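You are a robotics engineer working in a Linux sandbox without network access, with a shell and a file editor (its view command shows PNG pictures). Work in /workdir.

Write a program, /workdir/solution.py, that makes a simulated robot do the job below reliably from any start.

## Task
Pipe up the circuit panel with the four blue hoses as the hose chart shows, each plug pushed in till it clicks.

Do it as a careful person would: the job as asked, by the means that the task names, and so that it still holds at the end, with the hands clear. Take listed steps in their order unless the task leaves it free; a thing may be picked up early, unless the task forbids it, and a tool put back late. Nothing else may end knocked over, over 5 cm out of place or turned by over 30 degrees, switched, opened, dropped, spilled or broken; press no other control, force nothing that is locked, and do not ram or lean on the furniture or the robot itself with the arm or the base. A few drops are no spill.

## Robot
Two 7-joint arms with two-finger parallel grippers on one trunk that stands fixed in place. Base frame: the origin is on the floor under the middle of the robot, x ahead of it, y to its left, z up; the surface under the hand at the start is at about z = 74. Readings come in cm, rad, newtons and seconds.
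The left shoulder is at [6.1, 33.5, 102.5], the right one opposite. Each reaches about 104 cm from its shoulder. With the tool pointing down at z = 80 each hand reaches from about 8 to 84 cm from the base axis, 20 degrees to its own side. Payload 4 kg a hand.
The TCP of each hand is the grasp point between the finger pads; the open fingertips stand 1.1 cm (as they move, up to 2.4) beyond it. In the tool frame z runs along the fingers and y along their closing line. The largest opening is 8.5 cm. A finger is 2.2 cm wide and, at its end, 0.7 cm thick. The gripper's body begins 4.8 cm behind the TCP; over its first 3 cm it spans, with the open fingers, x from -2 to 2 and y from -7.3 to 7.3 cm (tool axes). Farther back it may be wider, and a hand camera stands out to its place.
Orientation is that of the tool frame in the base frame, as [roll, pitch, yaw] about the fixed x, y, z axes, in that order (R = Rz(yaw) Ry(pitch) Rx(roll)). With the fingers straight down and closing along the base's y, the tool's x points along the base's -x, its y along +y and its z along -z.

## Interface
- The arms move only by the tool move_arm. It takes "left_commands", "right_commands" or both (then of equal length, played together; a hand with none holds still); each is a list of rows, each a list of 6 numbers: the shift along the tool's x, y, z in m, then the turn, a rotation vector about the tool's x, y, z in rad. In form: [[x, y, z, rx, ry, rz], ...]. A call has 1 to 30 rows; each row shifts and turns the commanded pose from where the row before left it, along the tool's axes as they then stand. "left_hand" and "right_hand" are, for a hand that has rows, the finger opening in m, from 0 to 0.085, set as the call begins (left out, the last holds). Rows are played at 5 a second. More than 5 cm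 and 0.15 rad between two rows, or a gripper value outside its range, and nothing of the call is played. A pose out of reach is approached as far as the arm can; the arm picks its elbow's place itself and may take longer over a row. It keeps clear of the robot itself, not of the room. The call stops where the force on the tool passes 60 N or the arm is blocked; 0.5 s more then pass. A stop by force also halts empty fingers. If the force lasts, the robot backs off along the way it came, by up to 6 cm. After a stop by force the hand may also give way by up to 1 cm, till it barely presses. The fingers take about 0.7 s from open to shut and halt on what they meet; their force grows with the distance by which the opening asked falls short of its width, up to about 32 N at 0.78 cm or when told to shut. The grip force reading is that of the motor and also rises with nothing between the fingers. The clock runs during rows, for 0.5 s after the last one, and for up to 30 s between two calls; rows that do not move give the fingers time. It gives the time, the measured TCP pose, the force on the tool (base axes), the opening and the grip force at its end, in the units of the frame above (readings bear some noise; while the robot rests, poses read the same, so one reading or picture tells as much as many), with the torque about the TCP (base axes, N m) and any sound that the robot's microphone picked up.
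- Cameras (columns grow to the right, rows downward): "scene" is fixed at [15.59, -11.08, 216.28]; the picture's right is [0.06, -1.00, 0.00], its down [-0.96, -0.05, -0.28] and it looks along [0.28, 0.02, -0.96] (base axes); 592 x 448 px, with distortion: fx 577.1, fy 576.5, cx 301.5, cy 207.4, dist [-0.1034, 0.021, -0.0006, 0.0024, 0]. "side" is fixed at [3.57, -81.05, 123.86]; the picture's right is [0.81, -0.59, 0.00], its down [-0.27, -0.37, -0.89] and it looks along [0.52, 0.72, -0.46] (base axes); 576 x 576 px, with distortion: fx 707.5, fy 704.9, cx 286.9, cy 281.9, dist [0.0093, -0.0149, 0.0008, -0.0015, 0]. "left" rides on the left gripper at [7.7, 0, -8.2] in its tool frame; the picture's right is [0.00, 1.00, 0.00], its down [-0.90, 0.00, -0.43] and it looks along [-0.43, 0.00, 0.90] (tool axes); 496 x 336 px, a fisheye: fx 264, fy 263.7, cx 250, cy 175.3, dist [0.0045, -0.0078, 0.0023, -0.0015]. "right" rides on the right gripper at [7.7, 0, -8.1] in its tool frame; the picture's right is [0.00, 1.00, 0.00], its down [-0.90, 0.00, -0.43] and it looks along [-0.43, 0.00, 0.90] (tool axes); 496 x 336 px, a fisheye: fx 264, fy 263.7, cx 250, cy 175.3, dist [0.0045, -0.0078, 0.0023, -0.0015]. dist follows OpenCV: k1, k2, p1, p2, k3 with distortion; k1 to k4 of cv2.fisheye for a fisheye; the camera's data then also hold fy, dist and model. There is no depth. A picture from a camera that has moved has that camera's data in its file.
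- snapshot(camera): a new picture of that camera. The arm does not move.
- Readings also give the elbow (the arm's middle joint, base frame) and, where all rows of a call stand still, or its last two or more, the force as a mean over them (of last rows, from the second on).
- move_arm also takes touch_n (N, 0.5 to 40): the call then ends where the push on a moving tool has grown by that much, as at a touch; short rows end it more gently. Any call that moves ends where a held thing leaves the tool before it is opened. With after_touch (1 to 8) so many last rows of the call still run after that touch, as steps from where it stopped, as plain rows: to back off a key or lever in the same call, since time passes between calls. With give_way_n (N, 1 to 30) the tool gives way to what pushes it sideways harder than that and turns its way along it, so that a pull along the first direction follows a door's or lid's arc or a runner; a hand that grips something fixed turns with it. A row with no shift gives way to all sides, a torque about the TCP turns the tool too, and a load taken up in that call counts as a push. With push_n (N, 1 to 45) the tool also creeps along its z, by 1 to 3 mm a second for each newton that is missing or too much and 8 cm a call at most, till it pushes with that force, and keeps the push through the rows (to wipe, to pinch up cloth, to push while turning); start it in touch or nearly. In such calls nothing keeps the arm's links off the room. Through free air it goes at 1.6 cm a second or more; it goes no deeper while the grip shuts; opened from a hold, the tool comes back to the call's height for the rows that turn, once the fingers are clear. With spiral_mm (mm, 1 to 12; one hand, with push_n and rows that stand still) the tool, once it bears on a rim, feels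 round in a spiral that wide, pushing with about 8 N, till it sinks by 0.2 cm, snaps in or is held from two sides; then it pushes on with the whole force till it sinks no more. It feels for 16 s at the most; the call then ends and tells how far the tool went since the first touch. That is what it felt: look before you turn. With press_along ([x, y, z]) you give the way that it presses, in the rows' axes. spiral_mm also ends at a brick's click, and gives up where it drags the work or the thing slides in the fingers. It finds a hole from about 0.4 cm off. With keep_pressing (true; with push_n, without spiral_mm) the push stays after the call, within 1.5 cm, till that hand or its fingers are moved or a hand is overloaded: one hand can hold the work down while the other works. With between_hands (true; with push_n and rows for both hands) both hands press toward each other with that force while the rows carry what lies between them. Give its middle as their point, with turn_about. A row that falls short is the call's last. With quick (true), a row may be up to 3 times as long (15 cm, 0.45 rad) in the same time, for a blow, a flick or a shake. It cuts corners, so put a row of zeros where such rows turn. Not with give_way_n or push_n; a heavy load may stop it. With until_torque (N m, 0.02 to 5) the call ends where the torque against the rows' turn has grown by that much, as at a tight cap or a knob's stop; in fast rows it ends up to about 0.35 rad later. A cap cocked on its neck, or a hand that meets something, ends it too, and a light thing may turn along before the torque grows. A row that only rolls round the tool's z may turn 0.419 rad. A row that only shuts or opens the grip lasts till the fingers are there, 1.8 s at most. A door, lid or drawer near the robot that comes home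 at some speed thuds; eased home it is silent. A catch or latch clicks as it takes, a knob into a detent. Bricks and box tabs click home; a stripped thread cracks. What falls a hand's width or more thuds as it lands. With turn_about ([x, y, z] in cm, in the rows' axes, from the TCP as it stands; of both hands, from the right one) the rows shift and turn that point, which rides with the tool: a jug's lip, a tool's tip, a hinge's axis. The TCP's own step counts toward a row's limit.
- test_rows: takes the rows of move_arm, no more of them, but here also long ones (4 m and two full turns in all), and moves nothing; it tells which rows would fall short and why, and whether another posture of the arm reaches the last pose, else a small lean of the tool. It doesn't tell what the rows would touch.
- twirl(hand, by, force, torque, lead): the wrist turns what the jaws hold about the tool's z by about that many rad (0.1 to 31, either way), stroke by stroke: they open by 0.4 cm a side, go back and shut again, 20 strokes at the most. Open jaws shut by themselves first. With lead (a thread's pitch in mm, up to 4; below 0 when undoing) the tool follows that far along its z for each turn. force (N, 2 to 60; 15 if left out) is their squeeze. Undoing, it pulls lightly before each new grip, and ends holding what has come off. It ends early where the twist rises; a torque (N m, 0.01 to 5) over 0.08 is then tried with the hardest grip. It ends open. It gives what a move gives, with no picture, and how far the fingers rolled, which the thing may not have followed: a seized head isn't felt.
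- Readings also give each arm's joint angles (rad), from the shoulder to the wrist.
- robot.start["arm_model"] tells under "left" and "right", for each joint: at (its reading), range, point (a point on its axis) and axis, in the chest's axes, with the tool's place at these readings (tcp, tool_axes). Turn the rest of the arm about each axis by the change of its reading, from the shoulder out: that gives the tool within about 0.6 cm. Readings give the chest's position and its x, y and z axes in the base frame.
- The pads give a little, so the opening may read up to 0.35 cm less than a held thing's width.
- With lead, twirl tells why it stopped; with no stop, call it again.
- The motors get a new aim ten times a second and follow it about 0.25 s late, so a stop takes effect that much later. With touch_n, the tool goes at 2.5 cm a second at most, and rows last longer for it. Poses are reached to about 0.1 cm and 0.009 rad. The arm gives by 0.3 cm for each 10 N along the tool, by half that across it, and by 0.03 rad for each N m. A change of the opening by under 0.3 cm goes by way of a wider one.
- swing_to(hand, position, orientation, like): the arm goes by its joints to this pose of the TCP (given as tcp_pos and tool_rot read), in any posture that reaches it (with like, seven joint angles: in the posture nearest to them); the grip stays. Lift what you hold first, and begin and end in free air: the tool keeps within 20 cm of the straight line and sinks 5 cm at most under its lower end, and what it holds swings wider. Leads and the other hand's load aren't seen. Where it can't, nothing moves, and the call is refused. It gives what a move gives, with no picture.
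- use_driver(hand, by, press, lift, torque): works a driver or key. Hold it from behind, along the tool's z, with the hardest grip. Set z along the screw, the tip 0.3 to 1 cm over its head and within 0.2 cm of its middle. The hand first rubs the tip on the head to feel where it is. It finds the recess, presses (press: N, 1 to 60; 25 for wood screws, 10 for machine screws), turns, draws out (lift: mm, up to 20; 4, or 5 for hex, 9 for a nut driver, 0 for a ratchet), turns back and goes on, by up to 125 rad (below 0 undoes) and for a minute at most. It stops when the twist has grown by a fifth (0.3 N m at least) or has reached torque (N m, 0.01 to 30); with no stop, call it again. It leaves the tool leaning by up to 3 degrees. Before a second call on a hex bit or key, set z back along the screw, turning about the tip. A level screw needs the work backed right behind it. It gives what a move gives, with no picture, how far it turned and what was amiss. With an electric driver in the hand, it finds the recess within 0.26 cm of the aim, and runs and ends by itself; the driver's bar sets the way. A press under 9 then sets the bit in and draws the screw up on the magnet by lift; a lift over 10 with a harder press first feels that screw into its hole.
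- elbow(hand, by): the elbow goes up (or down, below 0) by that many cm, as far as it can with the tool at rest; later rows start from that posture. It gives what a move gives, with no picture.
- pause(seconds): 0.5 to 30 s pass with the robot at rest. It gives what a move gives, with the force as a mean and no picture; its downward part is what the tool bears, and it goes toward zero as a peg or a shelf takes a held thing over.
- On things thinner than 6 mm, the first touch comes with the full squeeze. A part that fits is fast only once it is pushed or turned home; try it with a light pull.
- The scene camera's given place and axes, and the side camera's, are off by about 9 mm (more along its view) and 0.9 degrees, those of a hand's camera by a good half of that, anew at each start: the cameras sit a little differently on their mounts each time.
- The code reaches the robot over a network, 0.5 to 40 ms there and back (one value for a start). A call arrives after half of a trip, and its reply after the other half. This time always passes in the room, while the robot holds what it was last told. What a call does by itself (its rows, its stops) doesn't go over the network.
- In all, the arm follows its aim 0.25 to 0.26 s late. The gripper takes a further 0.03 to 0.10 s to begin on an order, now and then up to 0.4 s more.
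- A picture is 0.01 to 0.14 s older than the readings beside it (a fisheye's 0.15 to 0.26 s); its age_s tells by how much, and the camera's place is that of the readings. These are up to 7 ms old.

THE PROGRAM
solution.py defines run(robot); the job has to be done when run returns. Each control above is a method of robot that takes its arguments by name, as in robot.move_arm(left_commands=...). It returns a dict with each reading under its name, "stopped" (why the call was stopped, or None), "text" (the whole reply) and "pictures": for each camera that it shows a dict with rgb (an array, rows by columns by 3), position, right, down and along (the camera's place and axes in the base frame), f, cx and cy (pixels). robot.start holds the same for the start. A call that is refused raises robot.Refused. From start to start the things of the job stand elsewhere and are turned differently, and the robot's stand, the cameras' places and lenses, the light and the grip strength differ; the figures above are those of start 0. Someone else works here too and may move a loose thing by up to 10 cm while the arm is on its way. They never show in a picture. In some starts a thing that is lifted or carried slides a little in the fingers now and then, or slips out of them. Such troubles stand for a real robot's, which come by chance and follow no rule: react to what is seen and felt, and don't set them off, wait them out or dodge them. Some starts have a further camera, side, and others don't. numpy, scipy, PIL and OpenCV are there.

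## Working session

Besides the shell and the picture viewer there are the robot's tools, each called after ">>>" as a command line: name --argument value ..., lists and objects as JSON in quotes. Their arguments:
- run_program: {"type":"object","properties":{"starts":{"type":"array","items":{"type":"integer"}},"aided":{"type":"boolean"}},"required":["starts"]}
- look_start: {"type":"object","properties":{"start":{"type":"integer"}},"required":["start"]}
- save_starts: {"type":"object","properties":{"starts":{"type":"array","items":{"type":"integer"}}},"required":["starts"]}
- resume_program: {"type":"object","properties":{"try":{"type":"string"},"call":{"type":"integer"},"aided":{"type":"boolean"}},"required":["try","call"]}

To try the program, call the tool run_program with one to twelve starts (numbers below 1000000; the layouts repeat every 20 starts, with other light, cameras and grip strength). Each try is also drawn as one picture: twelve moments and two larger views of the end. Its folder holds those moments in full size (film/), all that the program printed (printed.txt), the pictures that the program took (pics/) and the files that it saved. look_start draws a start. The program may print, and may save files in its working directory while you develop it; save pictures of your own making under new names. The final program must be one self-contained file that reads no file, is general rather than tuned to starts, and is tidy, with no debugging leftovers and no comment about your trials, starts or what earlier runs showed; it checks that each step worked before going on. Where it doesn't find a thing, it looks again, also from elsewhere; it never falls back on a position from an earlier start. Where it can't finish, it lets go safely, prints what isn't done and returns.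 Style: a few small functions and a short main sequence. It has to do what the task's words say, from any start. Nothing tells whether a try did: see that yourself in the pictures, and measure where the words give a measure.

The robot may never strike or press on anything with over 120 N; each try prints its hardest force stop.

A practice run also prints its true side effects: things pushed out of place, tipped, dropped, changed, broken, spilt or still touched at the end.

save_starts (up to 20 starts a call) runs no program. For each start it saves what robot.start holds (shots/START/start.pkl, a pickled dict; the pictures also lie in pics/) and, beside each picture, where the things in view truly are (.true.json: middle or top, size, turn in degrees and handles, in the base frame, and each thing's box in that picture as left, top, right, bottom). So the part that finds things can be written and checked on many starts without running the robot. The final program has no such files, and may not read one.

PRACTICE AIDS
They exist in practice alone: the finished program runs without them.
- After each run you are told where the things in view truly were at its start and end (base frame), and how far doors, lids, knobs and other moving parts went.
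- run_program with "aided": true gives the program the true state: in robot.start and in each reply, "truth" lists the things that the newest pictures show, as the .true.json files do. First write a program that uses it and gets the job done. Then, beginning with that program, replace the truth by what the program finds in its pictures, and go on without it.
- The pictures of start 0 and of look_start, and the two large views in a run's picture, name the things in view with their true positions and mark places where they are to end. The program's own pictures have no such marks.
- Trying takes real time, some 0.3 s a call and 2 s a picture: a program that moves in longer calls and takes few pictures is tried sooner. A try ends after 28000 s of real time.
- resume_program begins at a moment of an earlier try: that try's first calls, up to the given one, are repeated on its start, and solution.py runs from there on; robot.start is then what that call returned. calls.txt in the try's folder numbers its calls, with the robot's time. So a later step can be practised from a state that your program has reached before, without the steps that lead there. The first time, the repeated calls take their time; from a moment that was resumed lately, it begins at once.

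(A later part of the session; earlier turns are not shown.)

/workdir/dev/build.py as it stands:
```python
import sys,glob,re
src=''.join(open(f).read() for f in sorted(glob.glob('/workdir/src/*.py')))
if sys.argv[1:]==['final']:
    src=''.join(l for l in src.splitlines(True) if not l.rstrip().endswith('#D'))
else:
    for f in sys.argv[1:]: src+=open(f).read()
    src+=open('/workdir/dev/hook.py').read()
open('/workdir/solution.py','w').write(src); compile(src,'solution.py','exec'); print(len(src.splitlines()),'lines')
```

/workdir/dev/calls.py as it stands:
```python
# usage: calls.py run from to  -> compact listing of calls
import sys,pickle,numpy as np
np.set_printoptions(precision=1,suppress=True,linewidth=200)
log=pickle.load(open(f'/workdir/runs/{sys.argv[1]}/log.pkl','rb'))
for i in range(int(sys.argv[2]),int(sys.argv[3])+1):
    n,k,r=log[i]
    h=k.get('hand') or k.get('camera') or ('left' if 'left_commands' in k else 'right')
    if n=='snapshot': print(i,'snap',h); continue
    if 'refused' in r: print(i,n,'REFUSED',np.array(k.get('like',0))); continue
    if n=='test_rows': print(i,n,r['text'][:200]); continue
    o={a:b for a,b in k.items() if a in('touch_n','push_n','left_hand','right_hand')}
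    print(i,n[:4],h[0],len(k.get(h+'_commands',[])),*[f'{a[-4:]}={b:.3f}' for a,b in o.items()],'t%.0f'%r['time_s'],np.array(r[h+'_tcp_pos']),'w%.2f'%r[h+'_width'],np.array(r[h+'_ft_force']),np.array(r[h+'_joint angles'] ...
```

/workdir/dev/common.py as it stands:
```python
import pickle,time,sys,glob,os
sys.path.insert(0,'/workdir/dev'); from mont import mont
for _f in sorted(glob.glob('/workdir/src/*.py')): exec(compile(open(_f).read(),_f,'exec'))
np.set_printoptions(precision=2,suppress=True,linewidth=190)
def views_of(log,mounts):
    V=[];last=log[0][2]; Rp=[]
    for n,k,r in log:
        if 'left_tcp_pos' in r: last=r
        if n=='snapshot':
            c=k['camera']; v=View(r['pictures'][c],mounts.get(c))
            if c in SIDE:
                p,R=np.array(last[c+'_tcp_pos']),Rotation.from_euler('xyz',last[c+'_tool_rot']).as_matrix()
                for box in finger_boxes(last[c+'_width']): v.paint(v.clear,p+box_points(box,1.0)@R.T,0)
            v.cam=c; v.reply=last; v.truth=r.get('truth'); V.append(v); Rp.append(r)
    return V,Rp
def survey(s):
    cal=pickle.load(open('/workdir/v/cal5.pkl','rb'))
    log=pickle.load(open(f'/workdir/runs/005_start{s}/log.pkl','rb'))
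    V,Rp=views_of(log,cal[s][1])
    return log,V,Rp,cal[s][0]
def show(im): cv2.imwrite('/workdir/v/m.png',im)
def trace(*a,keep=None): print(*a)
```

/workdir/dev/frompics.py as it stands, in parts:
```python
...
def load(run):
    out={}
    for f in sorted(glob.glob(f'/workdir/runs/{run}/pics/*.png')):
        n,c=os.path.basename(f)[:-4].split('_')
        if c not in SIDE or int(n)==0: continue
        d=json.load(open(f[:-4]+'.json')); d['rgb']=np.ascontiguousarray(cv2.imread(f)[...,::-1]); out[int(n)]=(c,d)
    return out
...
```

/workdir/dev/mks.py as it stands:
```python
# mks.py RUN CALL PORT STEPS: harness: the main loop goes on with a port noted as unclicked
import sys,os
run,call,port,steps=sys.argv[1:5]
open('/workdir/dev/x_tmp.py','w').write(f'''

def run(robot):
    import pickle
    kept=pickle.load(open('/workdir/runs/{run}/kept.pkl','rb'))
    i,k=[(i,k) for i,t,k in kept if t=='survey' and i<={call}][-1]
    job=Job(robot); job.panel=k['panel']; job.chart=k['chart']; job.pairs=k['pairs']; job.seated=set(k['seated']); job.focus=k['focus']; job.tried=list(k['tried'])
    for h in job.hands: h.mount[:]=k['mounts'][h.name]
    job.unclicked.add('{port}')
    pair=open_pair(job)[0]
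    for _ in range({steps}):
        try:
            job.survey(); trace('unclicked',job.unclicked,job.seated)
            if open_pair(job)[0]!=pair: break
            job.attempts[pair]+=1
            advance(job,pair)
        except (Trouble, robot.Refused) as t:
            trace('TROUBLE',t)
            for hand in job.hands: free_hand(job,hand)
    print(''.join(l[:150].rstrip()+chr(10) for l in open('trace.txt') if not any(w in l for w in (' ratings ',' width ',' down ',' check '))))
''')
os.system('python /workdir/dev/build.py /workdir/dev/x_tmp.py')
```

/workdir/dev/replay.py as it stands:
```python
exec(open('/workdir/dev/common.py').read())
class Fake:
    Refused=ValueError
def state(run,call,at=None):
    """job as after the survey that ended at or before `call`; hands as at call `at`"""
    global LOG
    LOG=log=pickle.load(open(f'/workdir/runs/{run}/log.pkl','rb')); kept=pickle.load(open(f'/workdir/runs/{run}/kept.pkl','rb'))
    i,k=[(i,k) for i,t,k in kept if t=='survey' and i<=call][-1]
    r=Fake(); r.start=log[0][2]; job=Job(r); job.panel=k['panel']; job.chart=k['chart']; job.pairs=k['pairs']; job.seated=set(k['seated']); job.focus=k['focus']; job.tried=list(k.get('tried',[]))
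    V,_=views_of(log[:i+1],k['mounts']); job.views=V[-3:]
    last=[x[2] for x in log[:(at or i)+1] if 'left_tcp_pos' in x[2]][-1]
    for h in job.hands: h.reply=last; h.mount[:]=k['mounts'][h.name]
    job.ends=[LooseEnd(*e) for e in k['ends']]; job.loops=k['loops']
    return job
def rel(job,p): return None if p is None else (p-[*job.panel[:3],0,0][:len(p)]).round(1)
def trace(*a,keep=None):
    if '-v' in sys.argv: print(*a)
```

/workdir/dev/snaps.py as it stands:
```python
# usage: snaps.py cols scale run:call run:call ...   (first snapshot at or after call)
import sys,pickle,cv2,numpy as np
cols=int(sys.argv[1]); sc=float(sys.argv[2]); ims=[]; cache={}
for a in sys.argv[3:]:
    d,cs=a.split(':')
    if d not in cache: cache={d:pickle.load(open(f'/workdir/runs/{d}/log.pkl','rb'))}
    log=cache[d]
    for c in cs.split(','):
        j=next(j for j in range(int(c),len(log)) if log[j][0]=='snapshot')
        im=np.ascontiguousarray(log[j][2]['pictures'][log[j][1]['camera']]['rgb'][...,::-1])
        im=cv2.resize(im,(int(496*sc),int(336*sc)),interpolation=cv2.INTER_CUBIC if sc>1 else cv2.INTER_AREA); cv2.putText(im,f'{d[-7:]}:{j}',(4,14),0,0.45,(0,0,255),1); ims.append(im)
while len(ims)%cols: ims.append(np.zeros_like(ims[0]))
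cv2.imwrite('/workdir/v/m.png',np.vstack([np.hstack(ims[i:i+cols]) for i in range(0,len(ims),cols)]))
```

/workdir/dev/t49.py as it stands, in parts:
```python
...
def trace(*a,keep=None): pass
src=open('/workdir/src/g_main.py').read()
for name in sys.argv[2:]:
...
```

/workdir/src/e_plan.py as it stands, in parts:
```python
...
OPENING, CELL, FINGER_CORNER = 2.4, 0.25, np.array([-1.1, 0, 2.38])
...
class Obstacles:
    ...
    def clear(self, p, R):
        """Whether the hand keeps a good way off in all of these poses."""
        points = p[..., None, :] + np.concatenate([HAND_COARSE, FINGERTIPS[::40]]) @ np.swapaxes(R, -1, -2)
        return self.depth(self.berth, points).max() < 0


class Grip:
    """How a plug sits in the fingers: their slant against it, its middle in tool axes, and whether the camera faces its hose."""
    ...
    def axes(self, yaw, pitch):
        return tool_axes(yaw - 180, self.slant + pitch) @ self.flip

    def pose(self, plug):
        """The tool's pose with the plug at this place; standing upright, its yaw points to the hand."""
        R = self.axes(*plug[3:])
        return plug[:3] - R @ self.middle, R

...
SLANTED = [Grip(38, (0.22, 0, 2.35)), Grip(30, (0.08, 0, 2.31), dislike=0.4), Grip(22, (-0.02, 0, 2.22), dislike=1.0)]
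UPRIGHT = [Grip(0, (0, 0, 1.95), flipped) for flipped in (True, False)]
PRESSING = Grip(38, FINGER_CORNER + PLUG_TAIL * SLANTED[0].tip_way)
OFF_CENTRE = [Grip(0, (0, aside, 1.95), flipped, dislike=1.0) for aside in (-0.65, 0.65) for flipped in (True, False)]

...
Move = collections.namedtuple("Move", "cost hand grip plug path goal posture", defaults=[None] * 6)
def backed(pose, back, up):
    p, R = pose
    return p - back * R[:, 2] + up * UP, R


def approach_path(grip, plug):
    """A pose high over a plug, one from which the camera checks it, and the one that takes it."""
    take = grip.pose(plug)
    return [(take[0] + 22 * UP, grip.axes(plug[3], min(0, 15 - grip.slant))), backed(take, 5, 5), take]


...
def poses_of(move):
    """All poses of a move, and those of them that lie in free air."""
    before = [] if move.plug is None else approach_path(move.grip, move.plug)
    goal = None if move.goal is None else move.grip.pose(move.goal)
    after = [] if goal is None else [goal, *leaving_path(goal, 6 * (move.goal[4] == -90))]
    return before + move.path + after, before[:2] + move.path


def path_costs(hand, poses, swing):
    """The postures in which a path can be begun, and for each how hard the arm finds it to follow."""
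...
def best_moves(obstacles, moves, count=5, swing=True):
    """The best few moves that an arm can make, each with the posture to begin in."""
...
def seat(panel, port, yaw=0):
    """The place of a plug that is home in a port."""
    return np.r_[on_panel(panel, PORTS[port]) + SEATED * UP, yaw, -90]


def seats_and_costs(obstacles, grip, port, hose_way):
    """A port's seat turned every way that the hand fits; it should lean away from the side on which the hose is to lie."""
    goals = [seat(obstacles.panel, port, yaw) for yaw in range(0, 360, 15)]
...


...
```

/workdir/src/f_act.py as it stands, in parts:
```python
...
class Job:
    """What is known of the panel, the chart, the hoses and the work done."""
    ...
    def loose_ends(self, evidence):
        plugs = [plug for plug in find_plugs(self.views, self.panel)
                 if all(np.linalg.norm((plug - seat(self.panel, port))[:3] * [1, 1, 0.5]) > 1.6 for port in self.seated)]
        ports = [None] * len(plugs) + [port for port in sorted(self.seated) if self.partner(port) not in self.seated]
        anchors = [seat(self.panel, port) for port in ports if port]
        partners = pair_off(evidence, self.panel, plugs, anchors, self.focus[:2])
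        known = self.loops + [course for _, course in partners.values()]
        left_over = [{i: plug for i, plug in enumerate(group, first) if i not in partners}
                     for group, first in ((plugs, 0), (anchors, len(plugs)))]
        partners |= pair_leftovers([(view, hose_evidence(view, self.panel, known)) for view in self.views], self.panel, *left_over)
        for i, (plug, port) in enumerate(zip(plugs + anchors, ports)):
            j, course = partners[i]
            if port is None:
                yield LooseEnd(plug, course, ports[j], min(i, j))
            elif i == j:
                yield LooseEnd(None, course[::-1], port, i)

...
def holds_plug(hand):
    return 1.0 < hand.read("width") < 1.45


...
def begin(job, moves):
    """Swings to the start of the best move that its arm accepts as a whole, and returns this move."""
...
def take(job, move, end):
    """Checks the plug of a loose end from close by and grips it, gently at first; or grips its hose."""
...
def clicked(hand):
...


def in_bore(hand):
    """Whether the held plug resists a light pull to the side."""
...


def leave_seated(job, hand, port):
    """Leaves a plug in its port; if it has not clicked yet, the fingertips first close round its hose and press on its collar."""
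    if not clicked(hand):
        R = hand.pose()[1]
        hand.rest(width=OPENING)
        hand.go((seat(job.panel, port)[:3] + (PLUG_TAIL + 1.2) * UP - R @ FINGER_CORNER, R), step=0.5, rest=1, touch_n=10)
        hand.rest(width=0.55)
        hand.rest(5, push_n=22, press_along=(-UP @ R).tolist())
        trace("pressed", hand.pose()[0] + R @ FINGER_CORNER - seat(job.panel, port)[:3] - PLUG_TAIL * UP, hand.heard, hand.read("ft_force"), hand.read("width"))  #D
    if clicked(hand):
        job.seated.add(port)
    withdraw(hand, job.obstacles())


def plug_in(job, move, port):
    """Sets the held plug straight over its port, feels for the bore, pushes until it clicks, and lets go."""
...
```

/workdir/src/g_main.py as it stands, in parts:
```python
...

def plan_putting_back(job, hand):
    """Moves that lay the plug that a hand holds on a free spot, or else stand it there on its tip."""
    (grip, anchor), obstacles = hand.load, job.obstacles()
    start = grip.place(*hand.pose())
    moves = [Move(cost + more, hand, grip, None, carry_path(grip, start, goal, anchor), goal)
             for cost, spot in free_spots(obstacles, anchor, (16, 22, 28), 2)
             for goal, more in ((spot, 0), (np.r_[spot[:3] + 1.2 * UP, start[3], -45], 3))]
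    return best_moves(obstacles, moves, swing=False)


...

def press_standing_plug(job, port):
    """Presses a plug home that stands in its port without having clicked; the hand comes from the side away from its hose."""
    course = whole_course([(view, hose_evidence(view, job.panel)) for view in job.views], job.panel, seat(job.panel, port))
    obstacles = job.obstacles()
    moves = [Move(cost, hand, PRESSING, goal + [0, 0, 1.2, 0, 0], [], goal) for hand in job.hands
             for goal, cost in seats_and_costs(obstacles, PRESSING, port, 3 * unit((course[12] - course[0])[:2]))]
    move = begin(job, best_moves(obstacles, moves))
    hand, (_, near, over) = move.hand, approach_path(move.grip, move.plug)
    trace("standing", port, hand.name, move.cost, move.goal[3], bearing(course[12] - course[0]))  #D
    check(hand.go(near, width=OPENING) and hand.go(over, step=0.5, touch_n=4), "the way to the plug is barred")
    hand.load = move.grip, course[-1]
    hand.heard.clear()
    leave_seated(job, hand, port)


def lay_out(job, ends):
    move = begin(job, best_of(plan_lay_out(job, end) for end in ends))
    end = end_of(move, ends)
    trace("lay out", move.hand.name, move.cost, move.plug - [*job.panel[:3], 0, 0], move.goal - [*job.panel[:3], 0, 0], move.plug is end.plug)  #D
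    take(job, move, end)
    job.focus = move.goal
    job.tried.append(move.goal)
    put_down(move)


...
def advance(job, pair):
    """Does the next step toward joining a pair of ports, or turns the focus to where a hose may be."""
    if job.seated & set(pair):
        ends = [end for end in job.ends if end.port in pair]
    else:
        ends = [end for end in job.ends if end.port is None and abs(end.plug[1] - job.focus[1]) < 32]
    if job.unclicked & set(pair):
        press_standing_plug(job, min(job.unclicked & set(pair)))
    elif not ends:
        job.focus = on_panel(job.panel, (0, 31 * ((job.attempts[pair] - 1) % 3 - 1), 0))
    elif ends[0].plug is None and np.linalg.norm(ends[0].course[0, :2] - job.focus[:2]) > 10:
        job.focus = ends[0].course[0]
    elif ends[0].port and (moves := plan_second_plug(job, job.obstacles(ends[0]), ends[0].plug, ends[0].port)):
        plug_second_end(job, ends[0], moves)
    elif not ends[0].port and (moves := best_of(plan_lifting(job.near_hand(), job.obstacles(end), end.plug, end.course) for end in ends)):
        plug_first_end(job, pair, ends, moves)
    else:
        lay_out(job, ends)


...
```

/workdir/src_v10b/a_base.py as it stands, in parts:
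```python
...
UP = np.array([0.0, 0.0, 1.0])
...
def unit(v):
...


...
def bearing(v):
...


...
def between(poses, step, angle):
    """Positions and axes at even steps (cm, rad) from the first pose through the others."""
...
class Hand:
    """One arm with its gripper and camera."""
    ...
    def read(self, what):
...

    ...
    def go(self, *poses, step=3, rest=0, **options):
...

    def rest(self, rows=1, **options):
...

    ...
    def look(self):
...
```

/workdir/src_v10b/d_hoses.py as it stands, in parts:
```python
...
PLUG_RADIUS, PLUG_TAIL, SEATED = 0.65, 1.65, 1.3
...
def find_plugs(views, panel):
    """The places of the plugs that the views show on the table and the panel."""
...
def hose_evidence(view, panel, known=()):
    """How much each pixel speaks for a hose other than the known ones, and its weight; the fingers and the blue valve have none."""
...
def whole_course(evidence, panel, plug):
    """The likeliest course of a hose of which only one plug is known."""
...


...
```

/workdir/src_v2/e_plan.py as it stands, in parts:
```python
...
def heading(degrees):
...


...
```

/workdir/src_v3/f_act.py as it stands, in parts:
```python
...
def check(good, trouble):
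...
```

View /workdir/runs/037_start112/film.png

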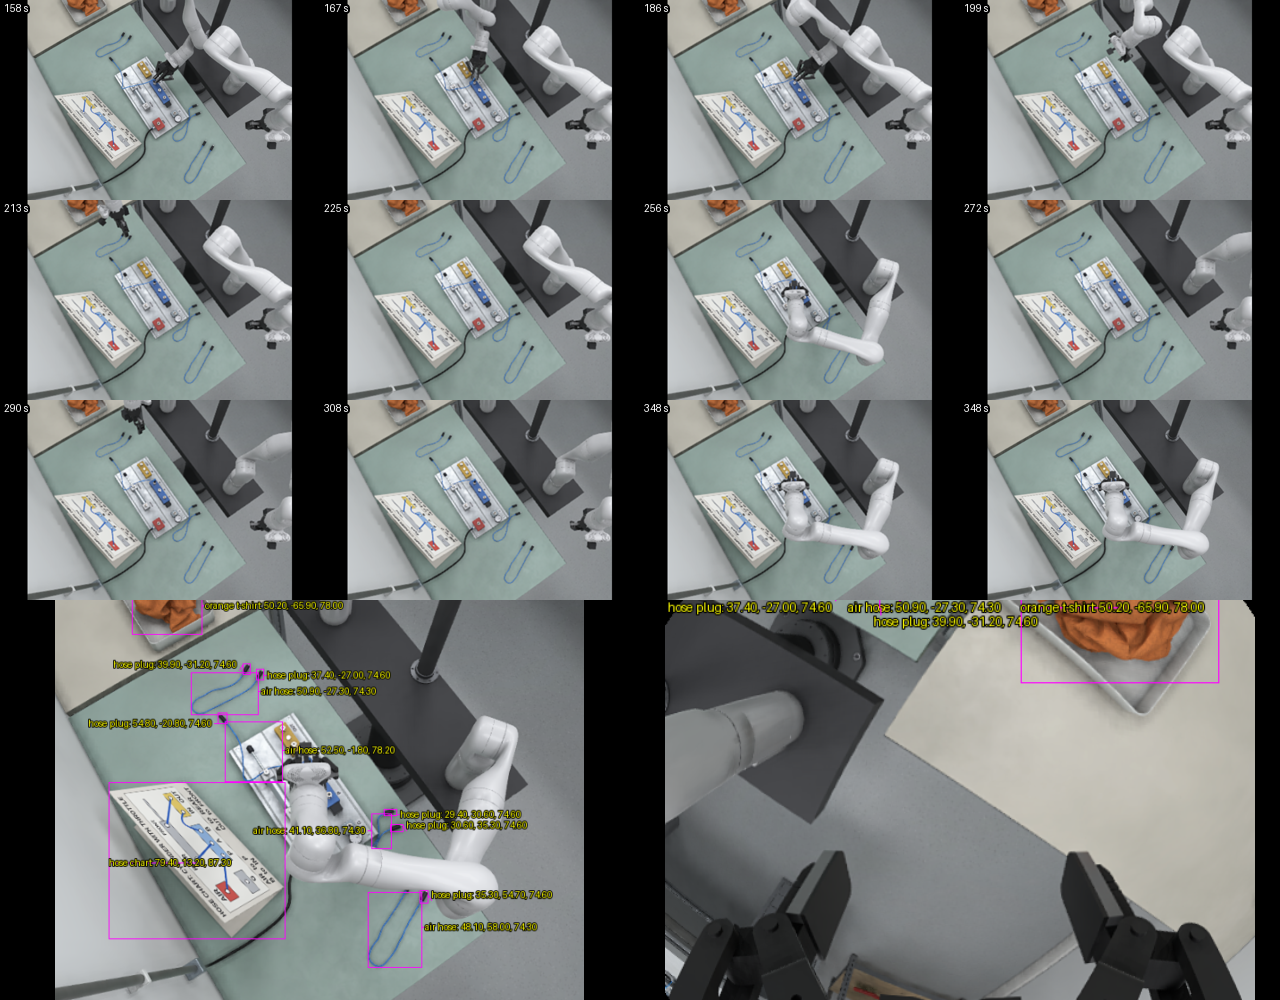

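```bash
cd /workdir; python - <<'E'
def sub(p,a,b):
    p='/workdir/src/'+p; s=open(p).read(); assert s.count(a)==1,(p,a,s.count(a)); open(p,'w').write(s.replace(a,b))
sub('f_act.py','hand.rest(5, push_n=22','hand.rest(15, push_n=22')
sub('e_plan.py','PRESSING = Grip(38, FINGER_CORNER + PLUG_TAIL * SLANTED[0].tip_way)\n','')
s=open('/workdir/src/g_main.py').read()
a=s.index('def press_standing_plug'); b=s.index('def lay_out(job')
s=s[:a]+'''def plan_replugging(job, port, course):
    """Moves that take a plug which stands loose in a port, leaning a little toward its hose, and seat it there."""
    obstacles, grip = job.obstacles(), SLANTED[0]
    moves = [Move(cost, hand, grip, goal + np.r_[-0.3 * heading(goal[3]), 0.5, 0, 10], [], goal) for hand in job.hands
             for goal, cost in seats_and_costs(obstacles, grip, port, 3 * unit((course[12] - course[0])[:2]))]
    return best_moves(obstacles, moves)


def replug(job, port):
    """Takes a plug that stands in its port without having clicked, and plugs it in anew."""
    course = whole_course([(view, hose_evidence(view, job.panel)) for view in job.views], job.panel, seat(job.panel, port))
    move = begin(job, plan_replugging(job, port, course))
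    hand, (_, near, taking) = move.hand, approach_path(move.grip, move.plug)
    trace("standing", port, hand.name, move.cost, move.goal[3], bearing(course[12] - course[0]))  #D
    check(hand.go(near, width=OPENING) and hand.go(taking, step=0.5, touch_n=4), "the way to the plug is barred")
    hand.rest(width=0)
    check(holds_plug(hand), "the fingers missed")
    hand.load = move.grip, course[-1]
    plug_in(job, move, port)


'''+s[b:]
open('/workdir/src/g_main.py','w').write(s)
sub('g_main.py','press_standing_plug(job, min','replug(job, min')
sub('f_act.py','''        plugs = [plug for plug in find_plugs(self.views, self.panel)
                 if all(np.linalg.norm((plug - seat(self.panel, port))[:3] * [1, 1, 0.5]) > 1.6 for port in self.seated)]
''','''        seats = [seat(self.panel, port) for port in self.seated | self.unclicked]
        plugs = [plug for plug in find_plugs(self.views, self.panel)
                 if all(np.linalg.norm((plug - other)[:3] * [1, 1, 0.5]) > 1.6 for other in seats)]
''')
# planning functions stay together
s=open('/workdir/src/g_main.py').read()
a=s.index('def plan_replugging'); b=s.index('def replug')
blk=s[a:b]; s=s[:a]+s[b:]; c=s.index('def plan_putting_back'); s=s[:c]+blk+s[c:]
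open('/workdir/src/g_main.py','w').write(s)
E
cat > dev/t73.py <<'E'
exec(open('/workdir/dev/replay.py').read())
for a in sys.argv[1:]:
    run,call,port=a.split(':'); job=state(run,int(call))
    course = whole_course([(view, hose_evidence(view, job.panel)) for view in job.views], job.panel, seat(job.panel, port))
    way=course[12]-course[0]
    print(a,'way',round(bearing(way)),[(int(g[3]),round(float(c),1)) for g,c in seats_and_costs(job.obstacles(),SLANTED[0],port,3*unit(way[:2]))])
    print('  ',[(m.hand.name,round(float(m.cost),1),int(m.goal[3])) for m in plan_replugging(job,port,course)])
E
python dev/t73.py 034_start112:74:B 034_start112:641:B 034_start93:314:AIR 027_start68:408:REAR; python dev/mks.py 034_start112 66 B 2
```

```text
034_start112:74:B way -15 [(0, 8.2), (15, 7.9), (30, 7.7), (45, 7.1), (60, 6.0), (75, 5.0), (90, 3.2), (105, 2.5), (120, 1.9), (135, -1.6), (150, -1.9), (165, 1.0), (180, 1.1), (195, 1.4), (210, -1.1), (225, 2.5), (240, 3.2), (255, 4.0), (270, 4.8), (285, 6.8), (300, 7.7), (315, 8.2), (330, 8.2), (345, 7.5)]
   [('left', 8.1, 45)]
034_start112:641:B way -7 [(15, 5.2), (165, 2.2), (180, 1.0), (195, 1.2), (210, -1.4), (225, 2.2), (240, 2.8), (255, 4.0), (270, 2.8), (285, 3.8), (300, 4.2)]
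   []
034_start93:314:AIR way 82 [(15, 6.8), (30, 7.4), (45, 7.9), (60, 7.9), (75, 7.4), (90, 8.4), (105, 8.4), (120, 8.0), (135, 7.1), (150, 5.1), (165, 4.4), (180, 3.6), (195, -0.2), (210, -0.8), (225, 0.7), (240, 2.5), (255, 2.1), (285, -0.1), (300, 2.2), (315, 2.9)]
   []
027_start68:408:REAR way 78 [(45, 7.6), (60, 4.3), (75, 8.2), (90, 8.5), (105, 8.3), (120, 7.6), (135, 6.7), (150, 4.9), (165, 4.2), (180, 3.4), (195, -0.3), (210, 2.1), (225, 1.6), (240, 4.4), (255, 1.7), (285, -1.0), (300, 2.9)]
   [('left', 3.3, 255), ('left', 5.4, 60)]
1472 lines
```

```bash
cd /workdir; cat > dev/t74.py <<'E'
exec(open('/workdir/dev/replay.py').read())
for a in sys.argv[1:]:
    run,call,port=a.split(':'); job=state(run,int(call)); ob=job.obstacles(); g=SLANTED[0]
    for yaw in range(120,300,30):
        goal=seat(job.panel,port,yaw); s=''
        for hand in job.hands:
            m=Move(0,hand,g,goal+np.r_[-0.3*heading(yaw),0.5,0,10],[],goal); poses,free=poses_of(m)
            c=[round(float(c),1) for _,c in path_costs(hand,poses,True)]
            m2=Move(0,hand,g,None,[backed(g.pose(m.plug),7,14),backed(g.pose(m.plug),5,5)],goal); poses2,free2=poses_of(m2)
            c2=[round(float(c),1) for _,c in path_costs(hand,poses2,True)]
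            s+=f' {hand.name} {len(c)}:{min(c+[99])} / {len(c2)}:{min(c2+[99])}'
        print(a,yaw,ob.clear(*between(free,4,0.25)),ob.clear(*between(free2,4,0.25)),s)
E
python dev/t74.py 034_start112:74:B 034_start93:314:AIR
```

```text
034_start112:74:B 120 True True  left 10:99 / 11:99 right 12:99 / 0:99
034_start112:74:B 150 True True  left 10:99 / 10:99 right 11:99 / 12:99
034_start112:74:B 180 True True  left 10:99 / 15:99 right 8:99 / 13:0.6
034_start112:74:B 210 True True  left 10:99 / 12:0.4 right 3:99 / 13:99
034_start112:74:B 240 True True  left 12:99 / 11:0.7 right 0:99 / 19:99
034_start112:74:B 270 True True  left 12:99 / 0:99 right 6:99 / 16:0.4
034_start93:314:AIR 120 True True  left 12:99 / 14:0.1 right 0:99 / 0:99
034_start93:314:AIR 150 True True  left 12:99 / 11:99 right 0:99 / 0:99
034_start93:314:AIR 180 True True  left 11:99 / 9:99 right 0:99 / 12:99
034_start93:314:AIR 210 True True  left 12:99 / 13:99 right 0:99 / 13:0.4
034_start93:314:AIR 240 True True  left 13:99 / 13:0.3 right 0:99 / 14:0.4
034_start93:314:AIR 270 True True  left 14:99 / 10:0.3 right 0:99 / 15:0.3
```

```bash
cd /workdir; python - <<'E'
def sub(p,a,b):
    p='/workdir/src/'+p; s=open(p).read(); assert s.count(a)==1,(p,a,s.count(a)); open(p,'w').write(s.replace(a,b))
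sub('e_plan.py','''    return [(take[0] + 22 * UP, grip.axes(plug[3], min(0, 15 - grip.slant))), backed(take, 5, 5), take]
''','''    high = backed(take, 9, 18) if plug[4] < -70 else (take[0] + 22 * UP, grip.axes(plug[3], min(0, 15 - grip.slant)))
    return [high, backed(take, 5, 5), take]
''')
E
python dev/t73.py 034_start112:74:B 034_start112:641:B 034_start93:314:AIR 027_start68:408:REAR | grep -v way; python dev/mks.py 034_start112 66 B 1
```

```text
   [('left', -0.7, 210), ('left', -0.6, 210), ('left', -0.5, 210), ('left', -0.2, 210), ('right', 1.8, 180)]
   [('left', -0.8, 210), ('left', -0.7, 210), ('left', -0.6, 210), ('left', -0.4, 210), ('left', -0.3, 210)]
   [('right', 0.2, 285), ('right', 0.3, 285), ('right', 0.3, 285), ('right', 0.3, 285), ('right', 0.3, 285)]
   [('right', -0.7, 285), ('right', -0.7, 285), ('right', -0.7, 285), ('right', -0.6, 285), ('right', -0.6, 285)]
1473 lines
```

>>> resume_program --try "034_start112" --call 66

```text
start 112: the program ran to its end; ended at 294 s after 28 calls; force stops 0; side effects: none; picture: runs/038_start112/film.png
truly, at the start (base frame, cm): air hose middle [48.1, 58.0, 74.3]; hose plug middle [35.3, 54.7, 74.6], turned -65.0 degrees; hose plug middle [37.3, 50.4, 74.6], turned -65.0 degrees; air hose middle [41.1, 36.8, 74.3]; hose plug middle [30.6, 35.3, 74.6], turned -103.0 degrees; hose plug middle [29.4, 30.6, 74.6], turned -103.0 degrees; air hose middle [61.0, -22.9, 74.3]; hose plug middle [49.5, -16.5, 74.6], turned -108.0 degrees; hose plug middle [48.0, -21.1, 74.6], turned -108.0 degrees; air hose middle [50.9, -27.3, 74.3]; hose plug middle [37.4, -27.0, 74.6], turned -60.0 degrees; hose plug middle [39.9, -31.2, 74.6], turned -60.0 degrees
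truly, at the end (base frame, cm): air hose middle [48.1, 58.0, 74.3]; hose plug middle [35.3, 54.7, 74.6], turned -65.0 degrees; hose plug middle [37.3, 50.4, 74.6], turned -65.0 degrees; air hose middle [41.1, 36.8, 74.3]; hose plug middle [30.6, 35.3, 74.6], turned -103.0 degrees; hose plug middle [29.4, 30.6, 74.6], turned -103.0 degrees; air hose middle [49.6, 1.8, 78.9]; hose plug middle [53.4, -17.3, 74.6], turned 175.0 degrees; hose plug middle [42.1, 8.2, 81.0], turned -77.0 degrees; air hose middle [50.9, -27.3, 74.3]; hose plug middle [37.4, -27.0, 74.6], turned -60.0 degrees; hose plug middle [39.9, -31.2, 74.6], turned -60.0 degrees; orange t-shirt middle [50.2, -65.9, 78.0]
#7 t=213 r=53 survey right 0 [13, -34, 277, 0]0 [-4, -40, 210, 0]1 [-2, -44, 210, 0]1 [-12, 17, 168, 0]3
#7 t=213 r=53 unclicked {'B'} set()
#10 t=232 r=84 standing B left -0.64 210.0 -15.62
#15 t=240 r=100 held 0.57 -10.58 0.49 1.26
#18 t=260 r=171 pushed [0.18 0.18 0.21] [] 17.5
#19 t=261 r=174    > move_arm stopped in row 3 (left hand): the force on the tool changed by as much as was asked; the commanded pose now lies on the
#23 t=269 r=201    > move_arm  ['heard: snap']
#23 t=269 r=201 pressed [ 0.18 -0.06 -0.46] ['heard: snap'] [ 2.3 -0.2 21. ] 0.33
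#24 t=275 r=218    > move_arm  ['the left wrist leant on something, up to 33 N']

sim 294 real 267 cpu 5
```

```bash
cd /workdir; python dev/calls.py 038_start112 8 28 q | cut -c1-200; grep -l "leant" runs/*/trace.txt; grep -h "leant" runs/*/trace.txt | cut -c1-200; python - <<'E'
import pickle
log=pickle.load(open('/workdir/runs/038_start112/log.pkl','rb'))
print(log[24][2]['text'])
print(log[0][2]['arm_model']['left']['range'])
E
```

```text
8 swin r 0 t224 [ 22. -58. 112.] w8.53 [-0.4 -0.4  0. ] [-2.2  0.6 -1.9  1.6  0.5  1.7  0.9]  
9 swin l 0 t232 [ 35.7   4.5 108.3] w8.53 [ 0.3 -0.4 -0.4] [ 1.   0.3 -0.3  1.7  0.8  1.5 -2.1]  
10 test_rows every row is in reach
11 move l 6 hand=0.024 t234 [37.8  5.8 92.3] w2.37 [ 0.7 -0.5 -0.2] [ 1.   0.5 -0.3  1.9  1.   1.1 -2.4]  
12 move l 19 ch_n=4.000 t238 [41.   7.5 83.8] w2.37 [0.4 0.  0.5] [ 1.   0.7 -0.2  2.   1.2  1.  -2.6]  
13 move l 1 hand=0.000 t239 [41.   7.5 83.8] w1.26 [-1.6  1.7 -0.4] [ 1.   0.7 -0.2  2.   1.1  1.  -2.6]  
14 move l 3 t240 [40.2  7.1 86.6] w1.26 [-0.7 -1.   0.4] [ 1.1  0.7 -0.2  2.   1.2  1.1 -2.7]  
15 snap left
16 test_rows every row is in reach
17 move l 6 ch_n=10.000 t242 [40.6  7.4 84.3] w1.26 [0.3 0.5 0.4] [ 1.1  0.8 -0.1  2.   1.2  1.1 -2.8]  
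18 move l 2 sh_n=20.000 t260 [40.6  7.4 83. ] w1.17 [ 4.2 -9.9  7.1] [ 1.2  0.8 -0.1  2.   1.2  1.1 -2.8]  
19 move l 10 ch_n=3.000 t261 [40.6  7.4 83.1] w1.17 [-0.1 -0.7 -1.2] [ 1.2  0.8 -0.1  2.   1.2  1.1 -2.8] ose now lies on the row's line, as far along as the tool got 
20 move l 1 hand=0.024 t262 [40.6  7.4 83.1] w2.42 [-0.4 -0.1  0.7] [ 1.2  0.8 -0.1  2.   1.2  1.1 -2.8]  
21 move l 9 ch_n=10.000 t264 [40.9  7.6 86.8] w2.42 [ 0.4 -0.2  0.4] [ 1.2  0.7 -0.1  2.   1.2  1.1 -2.7]  
22 move l 1 hand=0.006 t265 [40.9  7.6 86.8] w0.65 [0.1 0.3 0.6] [ 1.2  0.7 -0.1  2.   1.2  1.1 -2.7]  
23 move l 15 sh_n=22.000 t269 [41.2  7.5 85. ] w0.33 [ 2.3 -0.2 21. ] [ 1.2  0.8 -0.1  2.   1.2  1.1 -2.8]  ['heard: snap']
24 move l 1 hand=0.024 t275 [41.1  7.5 85.1] w0.01 [ 0.5 -0.4  0.2] [ 1.2  0.8 -0.1  2.   1.2  1.1 -2.8]  
25 move l 5 ch_n=6.000 t276 [39.3  6.6 85.7] w0.01 [ 0.2 -0.5 -0.8] [ 1.2  0.8 -0.1  2.   1.2  1.2 -2.8]  
26 move l 30 ch_n=3.000 t283 [36.2  4.6 93.4] w0.01 [-0.6  0.7  0.4] [ 1.3  0.6 -0.2  1.9  1.   1.3 -2.6]  
27 move l 30 ch_n=3.000 t290 [ 34.9   3.6 102.2] w0.01 [0.6 0.1 0.3] [ 1.3  0.5 -0.2  1.8  0.9  1.5 -2.4]  
28 move l 21 ch_n=3.000 t294 [ 35.    3.6 108.2] w0.01 [0.  0.1 0. ] [ 1.3  0.4 -0.2  1.7  0.9  1.6 -2.3]  
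runs/007_start1/trace.txt
runs/007_start9/trace.txt
runs/038_start112/trace.txt
#360 t=890 r=1773    > move_arm  ['the right forearm leant on something, up to 16 N']
#361 t=891 r=1775    > move_arm stopped in row 3 (right hand): the arm was blocked (arm near the robot's body); the commanded pose is now the measured one ['the right forearm leant on something, up to
#110 t=278 r=451    > move_arm stopped in row 1 (left hand): the force on the tool passed its limit at 981 N (the readings are from after the stop); the commanded pose is now the measured one ['the ri
#111 t=279 r=453    > move_arm stopped in row 1 (left hand): the force on the tool passed its limit at 60 N (the readings are from after the stop); the commanded pose is now the measured one ['the lef
#112 t=280 r=454    > move_arm stopped in row 1 (right hand): the arm was blocked; the commanded pose is now the measured one ['the left forearm leant on something, up to 31 N']
#113 t=281 r=455    > move_arm stopped in row 1 (left hand): the arm was blocked (forearm on something outside); the commanded pose is now the measured one ['the left forearm leant on something, up to
#114 t=287 r=462    > move_arm  ['the left forearm leant on something, up to 20 N']
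#115 t=289 r=465    > move_arm  ['the left forearm leant on something, up to 30 N']
#24 t=275 r=218    > move_arm  ['the left wrist leant on something, up to 33 N']
time_s: 275.0
left_tcp_pos: [41.15, 7.51, 85.06]
left_tool_rot: [3.105, -0.972, 0.572]
left_ft_force: [0.5, -0.4, 0.2]
left_mean force: [0.29, -0.36, -0.14]
left_moment: [-0.02, 0.04, 0.0]
left_width: 0.01
left_grip_force: 0.1
left_joint angles: [1.176, 0.796, -0.091, 2.002, 1.204, 1.133, -2.805]
left_elbow: [17.99, 5.56, 131.98]
right_tcp_pos: [21.99, -57.99, 111.98]
right_tool_rot: [3.14, -0.003, 0.609]
right_ft_force: [0.1, -0.6, 0.1]
right_mean force: [-0.11, 0.11, 0.01]
right_moment: [-0.01, -0.01, 0.01]
right_width: 8.53
right_grip_force: 0.1
right_joint angles: [-2.204, 0.562, -1.937, 1.637, 0.524, 1.703, 0.895]
right_elbow: [-8.07, -49.81, 138.32]
left joints allow a turn about the tool's z of: [5.934, -0.349]
the left wrist leant on something, up to 33 N
chest position: [-0.03, -0.0, 102.49]
chest axes: [[1.0, 0.0, 0.0], [0.0, 1.0, 0.0], [0.0, 0.0, 1.0]]
[[-3.05433, 3.05433], [-2.19911, 2.19911], [-3.05433, 3.05433], [0.03491, 2.53073], [-3.05433, 3.05433], [-2.04204, 2.04204], [-3.05433, 3.05433]]
```

View /workdir/runs/038_start112/film.png

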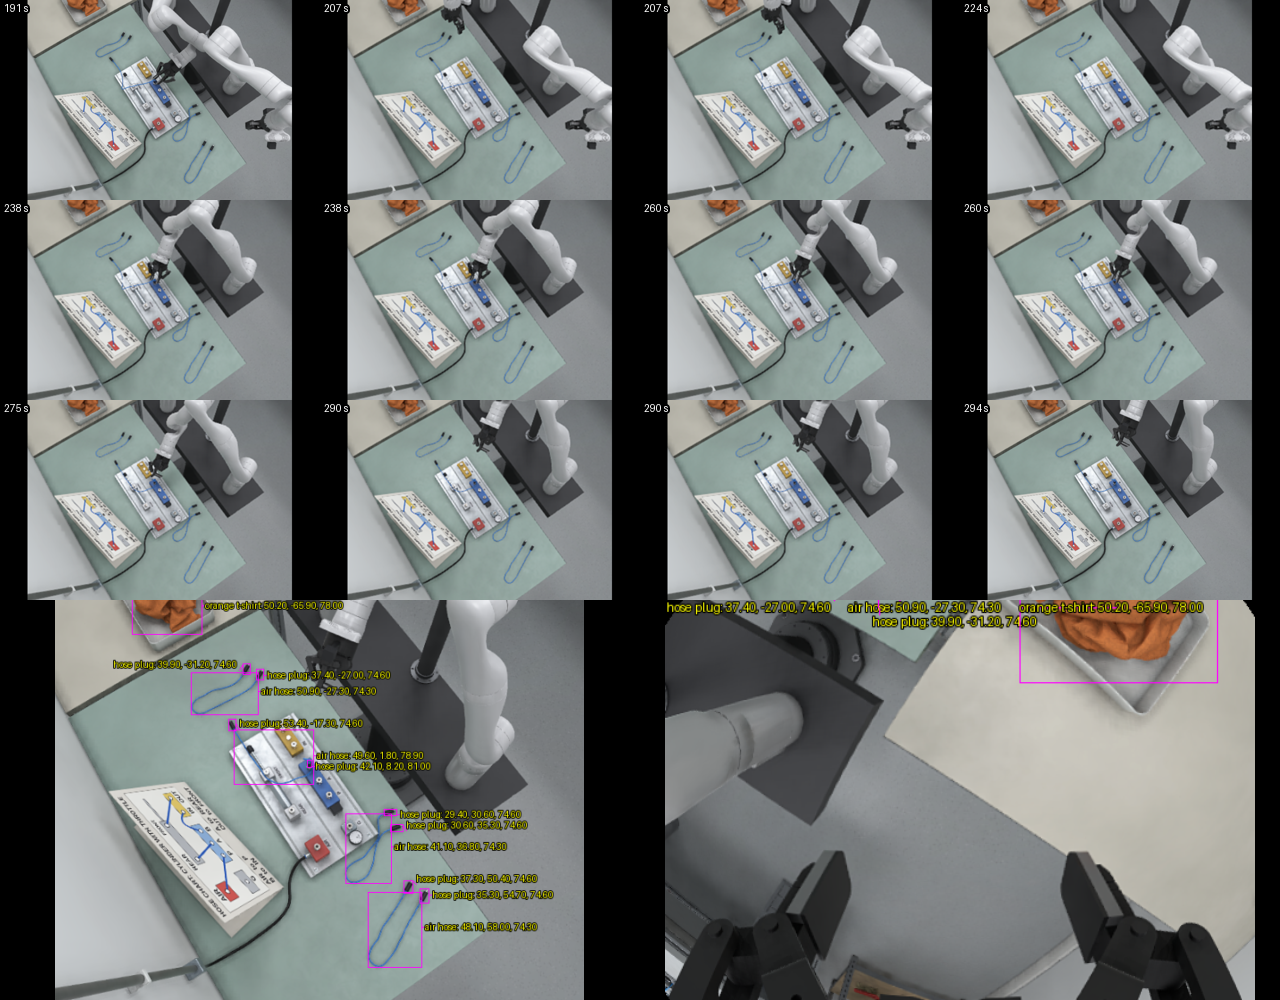

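```bash
cd /workdir; tail -12 runs/038_start112/calls.txt; python - <<'E'
import pickle
log=pickle.load(open('/workdir/runs/038_start112/log.pkl','rb'))
for i in (22,23,24,25): print(i,{k:(v if 'commands' not in k else len(v)) for k,v in log[i][1].items()},log[i][2]['left_width'],log[i][2]['left_grip_force'],log[i][2]['left_moment'],list(log[i][2].get('pictures',{})))
E
cat > dev/x_tmp.py <<'E'


def run(robot):
    hand=Hand(robot,'left')
    def note(s): trace(s,hand.read('width'),hand.read('grip_force'),hand.pose()[0],hand.read('ft_force'),hand.reply['time_s'])
    note('start'); hand.look()
    hand.rest(width=OPENING); note('open'); hand.look()
    hand.rest(3); note('wait')
    hand.go(backed(hand.pose(),2.3,0.3),step=0.5,touch_n=6); note('back'); hand.look()
    hand.go(backed(hand.pose(),4,6),step=0.5,touch_n=6); note('back')
    hand.rest(width=8.5); note('wide'); hand.look()
    hand.rest(width=OPENING); note('open')
    print(open('trace.txt').read())
E
python dev/build.py dev/x_tmp.py
```

```text
83 242.3 s move_arm
84 259.8 s move_arm
85 261.0 s move_arm
86 261.9 s move_arm
87 264.2 s move_arm
88 265.1 s move_arm
89 268.6 s move_arm
90 275.0 s move_arm
91 276.5 s move_arm
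92 283.0 s move_arm
93 289.5 s move_arm
94 294.2 s move_arm
22 {'left_commands': 1, 'left_hand': 0.0055000000000000005} 0.65 0.3 [0.01, 0.01, -0.03] []
23 {'left_commands': 15, 'push_n': 22, 'press_along': [-0.8168909409504416, -0.013030156802660203, 0.5766449562831535]} 0.33 19.0 [0.18, -0.26, 0.03] []
24 {'left_commands': 1, 'left_hand': 0.024} 0.01 0.1 [-0.02, 0.04, 0.0] []
25 {'left_commands': 5, 'touch_n': 6} 0.01 0.1 [0.01, 0.03, -0.01] []
1466 lines
```

>>> resume_program --try "038_start112" --call 89

```text
start 112: the program ran to its end; ended at 293 s after 10 calls; force stops 0; side effects: none; picture: runs/039_start112/film.png
truly, at the start (base frame, cm): air hose middle [48.1, 58.0, 74.3]; hose plug middle [35.3, 54.7, 74.6], turned -65.0 degrees; hose plug middle [37.3, 50.4, 74.6], turned -65.0 degrees; air hose middle [41.1, 36.8, 74.3]; hose plug middle [30.6, 35.3, 74.6], turned -103.0 degrees; hose plug middle [29.4, 30.6, 74.6], turned -103.0 degrees; air hose middle [61.0, -22.9, 74.3]; hose plug middle [49.5, -16.5, 74.6], turned -108.0 degrees; hose plug middle [48.0, -21.1, 74.6], turned -108.0 degrees; air hose middle [50.9, -27.3, 74.3]; hose plug middle [37.4, -27.0, 74.6], turned -60.0 degrees; hose plug middle [39.9, -31.2, 74.6], turned -60.0 degrees
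truly, at the end (base frame, cm): air hose middle [48.1, 58.0, 74.3]; hose plug middle [35.3, 54.7, 74.6], turned -65.0 degrees; hose plug middle [37.3, 50.4, 74.6], turned -65.0 degrees; air hose middle [41.1, 36.8, 74.3]; hose plug middle [30.6, 35.3, 74.6], turned -103.0 degrees; hose plug middle [29.4, 30.6, 74.6], turned -103.0 degrees; air hose middle [49.6, 1.8, 78.9]; hose plug middle [53.4, -17.3, 74.6], turned 175.0 degrees; hose plug middle [42.1, 8.2, 81.0], turned -77.0 degrees; air hose middle [50.9, -27.3, 74.3]; hose plug middle [37.4, -27.0, 74.6], turned -60.0 degrees; hose plug middle [39.9, -31.2, 74.6], turned -60.0 degrees; hose chart middle [79.4, 13.2, 87.3], turned -79.0 degrees; orange t-shirt middle [50.2, -65.9, 78.0]
#0 t=0 r=217 start 0.32 19.2 [41.16  7.5  85.03] [ 0.9 -0.3 21.6] 268.6
#2 t=275 r=236    > move_arm  ['the left wrist leant on something, up to 33 N']
#2 t=275 r=236 open 0.0 0.0 [41.15  7.5  85.06] [ 0.   0.4 -0.6] 275.0
#4 t=276 r=242 wait 0.0 0.1 [41.15  7.5  85.06] [-0.5  0.   0.1] 276.1
#5 t=278 r=246 back 0.0 0.1 [39.32  6.64 85.69] [0.5 0.5 0.3] 277.6
#7 t=282 r=259 back 0.0 0.1 [36.46  4.97 93.85] [0.7 0.9 0.1] 281.8
#8 t=287 r=272 wide 0.0 0.0 [36.46  4.97 93.85] [1.1 0.  0.2] 287.3
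#10 t=293 r=286 open 0.0 0.0 [36.46  4.96 93.85] [ 0.5  0.5 -1.4] 292.8

sim 293 real 286 cpu 1
```

```bash
cd /workdir; python dev/snaps.py 2 1.3 039_start112:1,3,6,9; python - <<'E'
import pickle
log=pickle.load(open('/workdir/runs/039_start112/log.pkl','rb'))
print(log[8][2]['text'][-500:])
E
```

```text
.9]
right_tcp_pos: [22.0, -57.99, 111.98]
right_tool_rot: [3.14, -0.003, 0.609]
right_ft_force: [0.7, -0.6, -0.9]
right_mean force: [-0.05, -0.05, -0.01]
right_moment: [0.0, 0.02, 0.01]
right_width: 8.52
right_grip_force: 0.1
right_joint angles: [-2.204, 0.562, -1.937, 1.637, 0.524, 1.703, 0.895]
right_elbow: [-8.27, -49.84, 138.46]
left joints allow a turn about the tool's z of: [5.934, -0.524]
chest position: [-0.03, -0.0, 102.49]
chest axes: [[1.0, 0.0, 0.0], [0.0, 1.0, 0.0], [0.0, 0.0, 1.0]]
```

View /workdir/v/m.png

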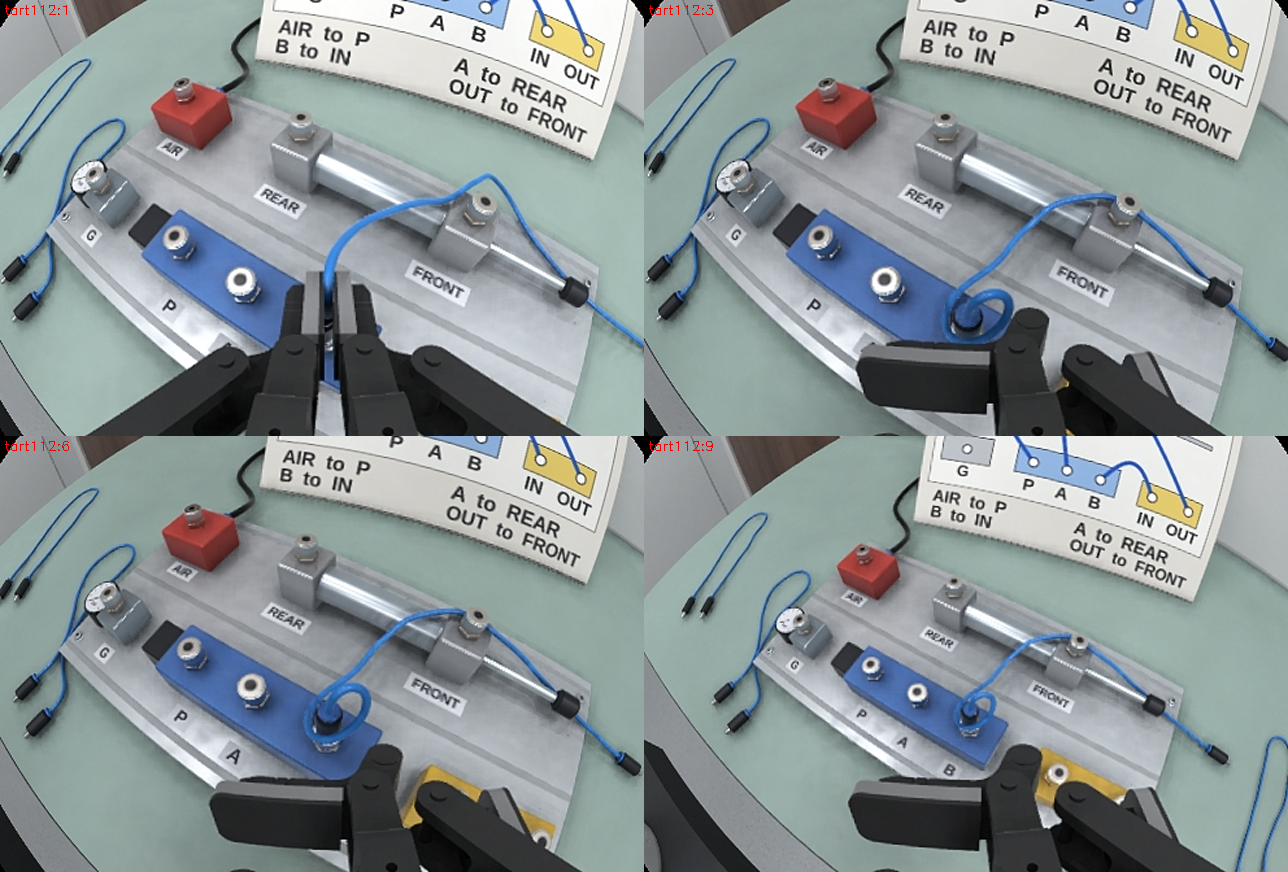

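```bash
cd /workdir
cat > dev/mkq.py <<'E'
# mkq.py RUN CALL PORT FIRST NEXT: harness from just before a push: push with FIRST N, then regrip and push with NEXT N
import sys,os,pickle
run,call,port,f1,f2=sys.argv[1:6]
log=pickle.load(open(f'/workdir/runs/{run}/log.pkl','rb')); n,k,r=log[int(call)+1]; assert 'spiral_mm' in k
hand=0 if 'left_commands' in k else 1
open('/workdir/dev/x_tmp.py','w').write(f'''

def run(robot):
    import pickle
    kept=pickle.load(open('/workdir/runs/{run}/kept.pkl','rb'))
    i,k=[(i,k) for i,t,k in kept if t=='survey' and i<={call}][-1]
    job=Job(robot); job.panel=k['panel']; job.chart=k['chart']; job.pairs=k['pairs']; job.seated=set(k['seated']); job.focus=k['focus']; job.tried=list(k['tried'])
    for h in job.hands: h.mount[:]=k['mounts'][h.name]
    hand=job.hands[{hand}]; hand.load=SLANTED[0], job.focus
    pose=backed(hand.pose(),0,-1.6); way={k['press_along']}
    for f in ({f1},{f2},{f2},{f2}):
        t=hand.reply['time_s']
        hand.rest(2,push_n=f,spiral_mm=6,press_along=way)
        trace('pushed',f,hand.pose()[0]-pose[0],hand.heard,hand.read('width'),hand.read('grip_force'),hand.read('ft_force'),hand.reply['time_s']-t)
        if clicked(hand): break
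        trace('in_bore',in_bore(hand))
        hand.rest(width=OPENING); hand.go(backed(pose,0,0.6),step=0.4,rest=1,touch_n=5); hand.rest(width=0)
        trace('regrip',hand.read('width'),hand.read('grip_force'),hand.read('ft_force'))
    hand.rest(width=OPENING); trace('open',hand.read('width'))
    print(open('trace.txt').read())
''')
os.system('python /workdir/dev/build.py /workdir/dev/x_tmp.py')
E
python dev/mkq.py 034_start112 48 B 35 35
```

```text
1473 lines
```

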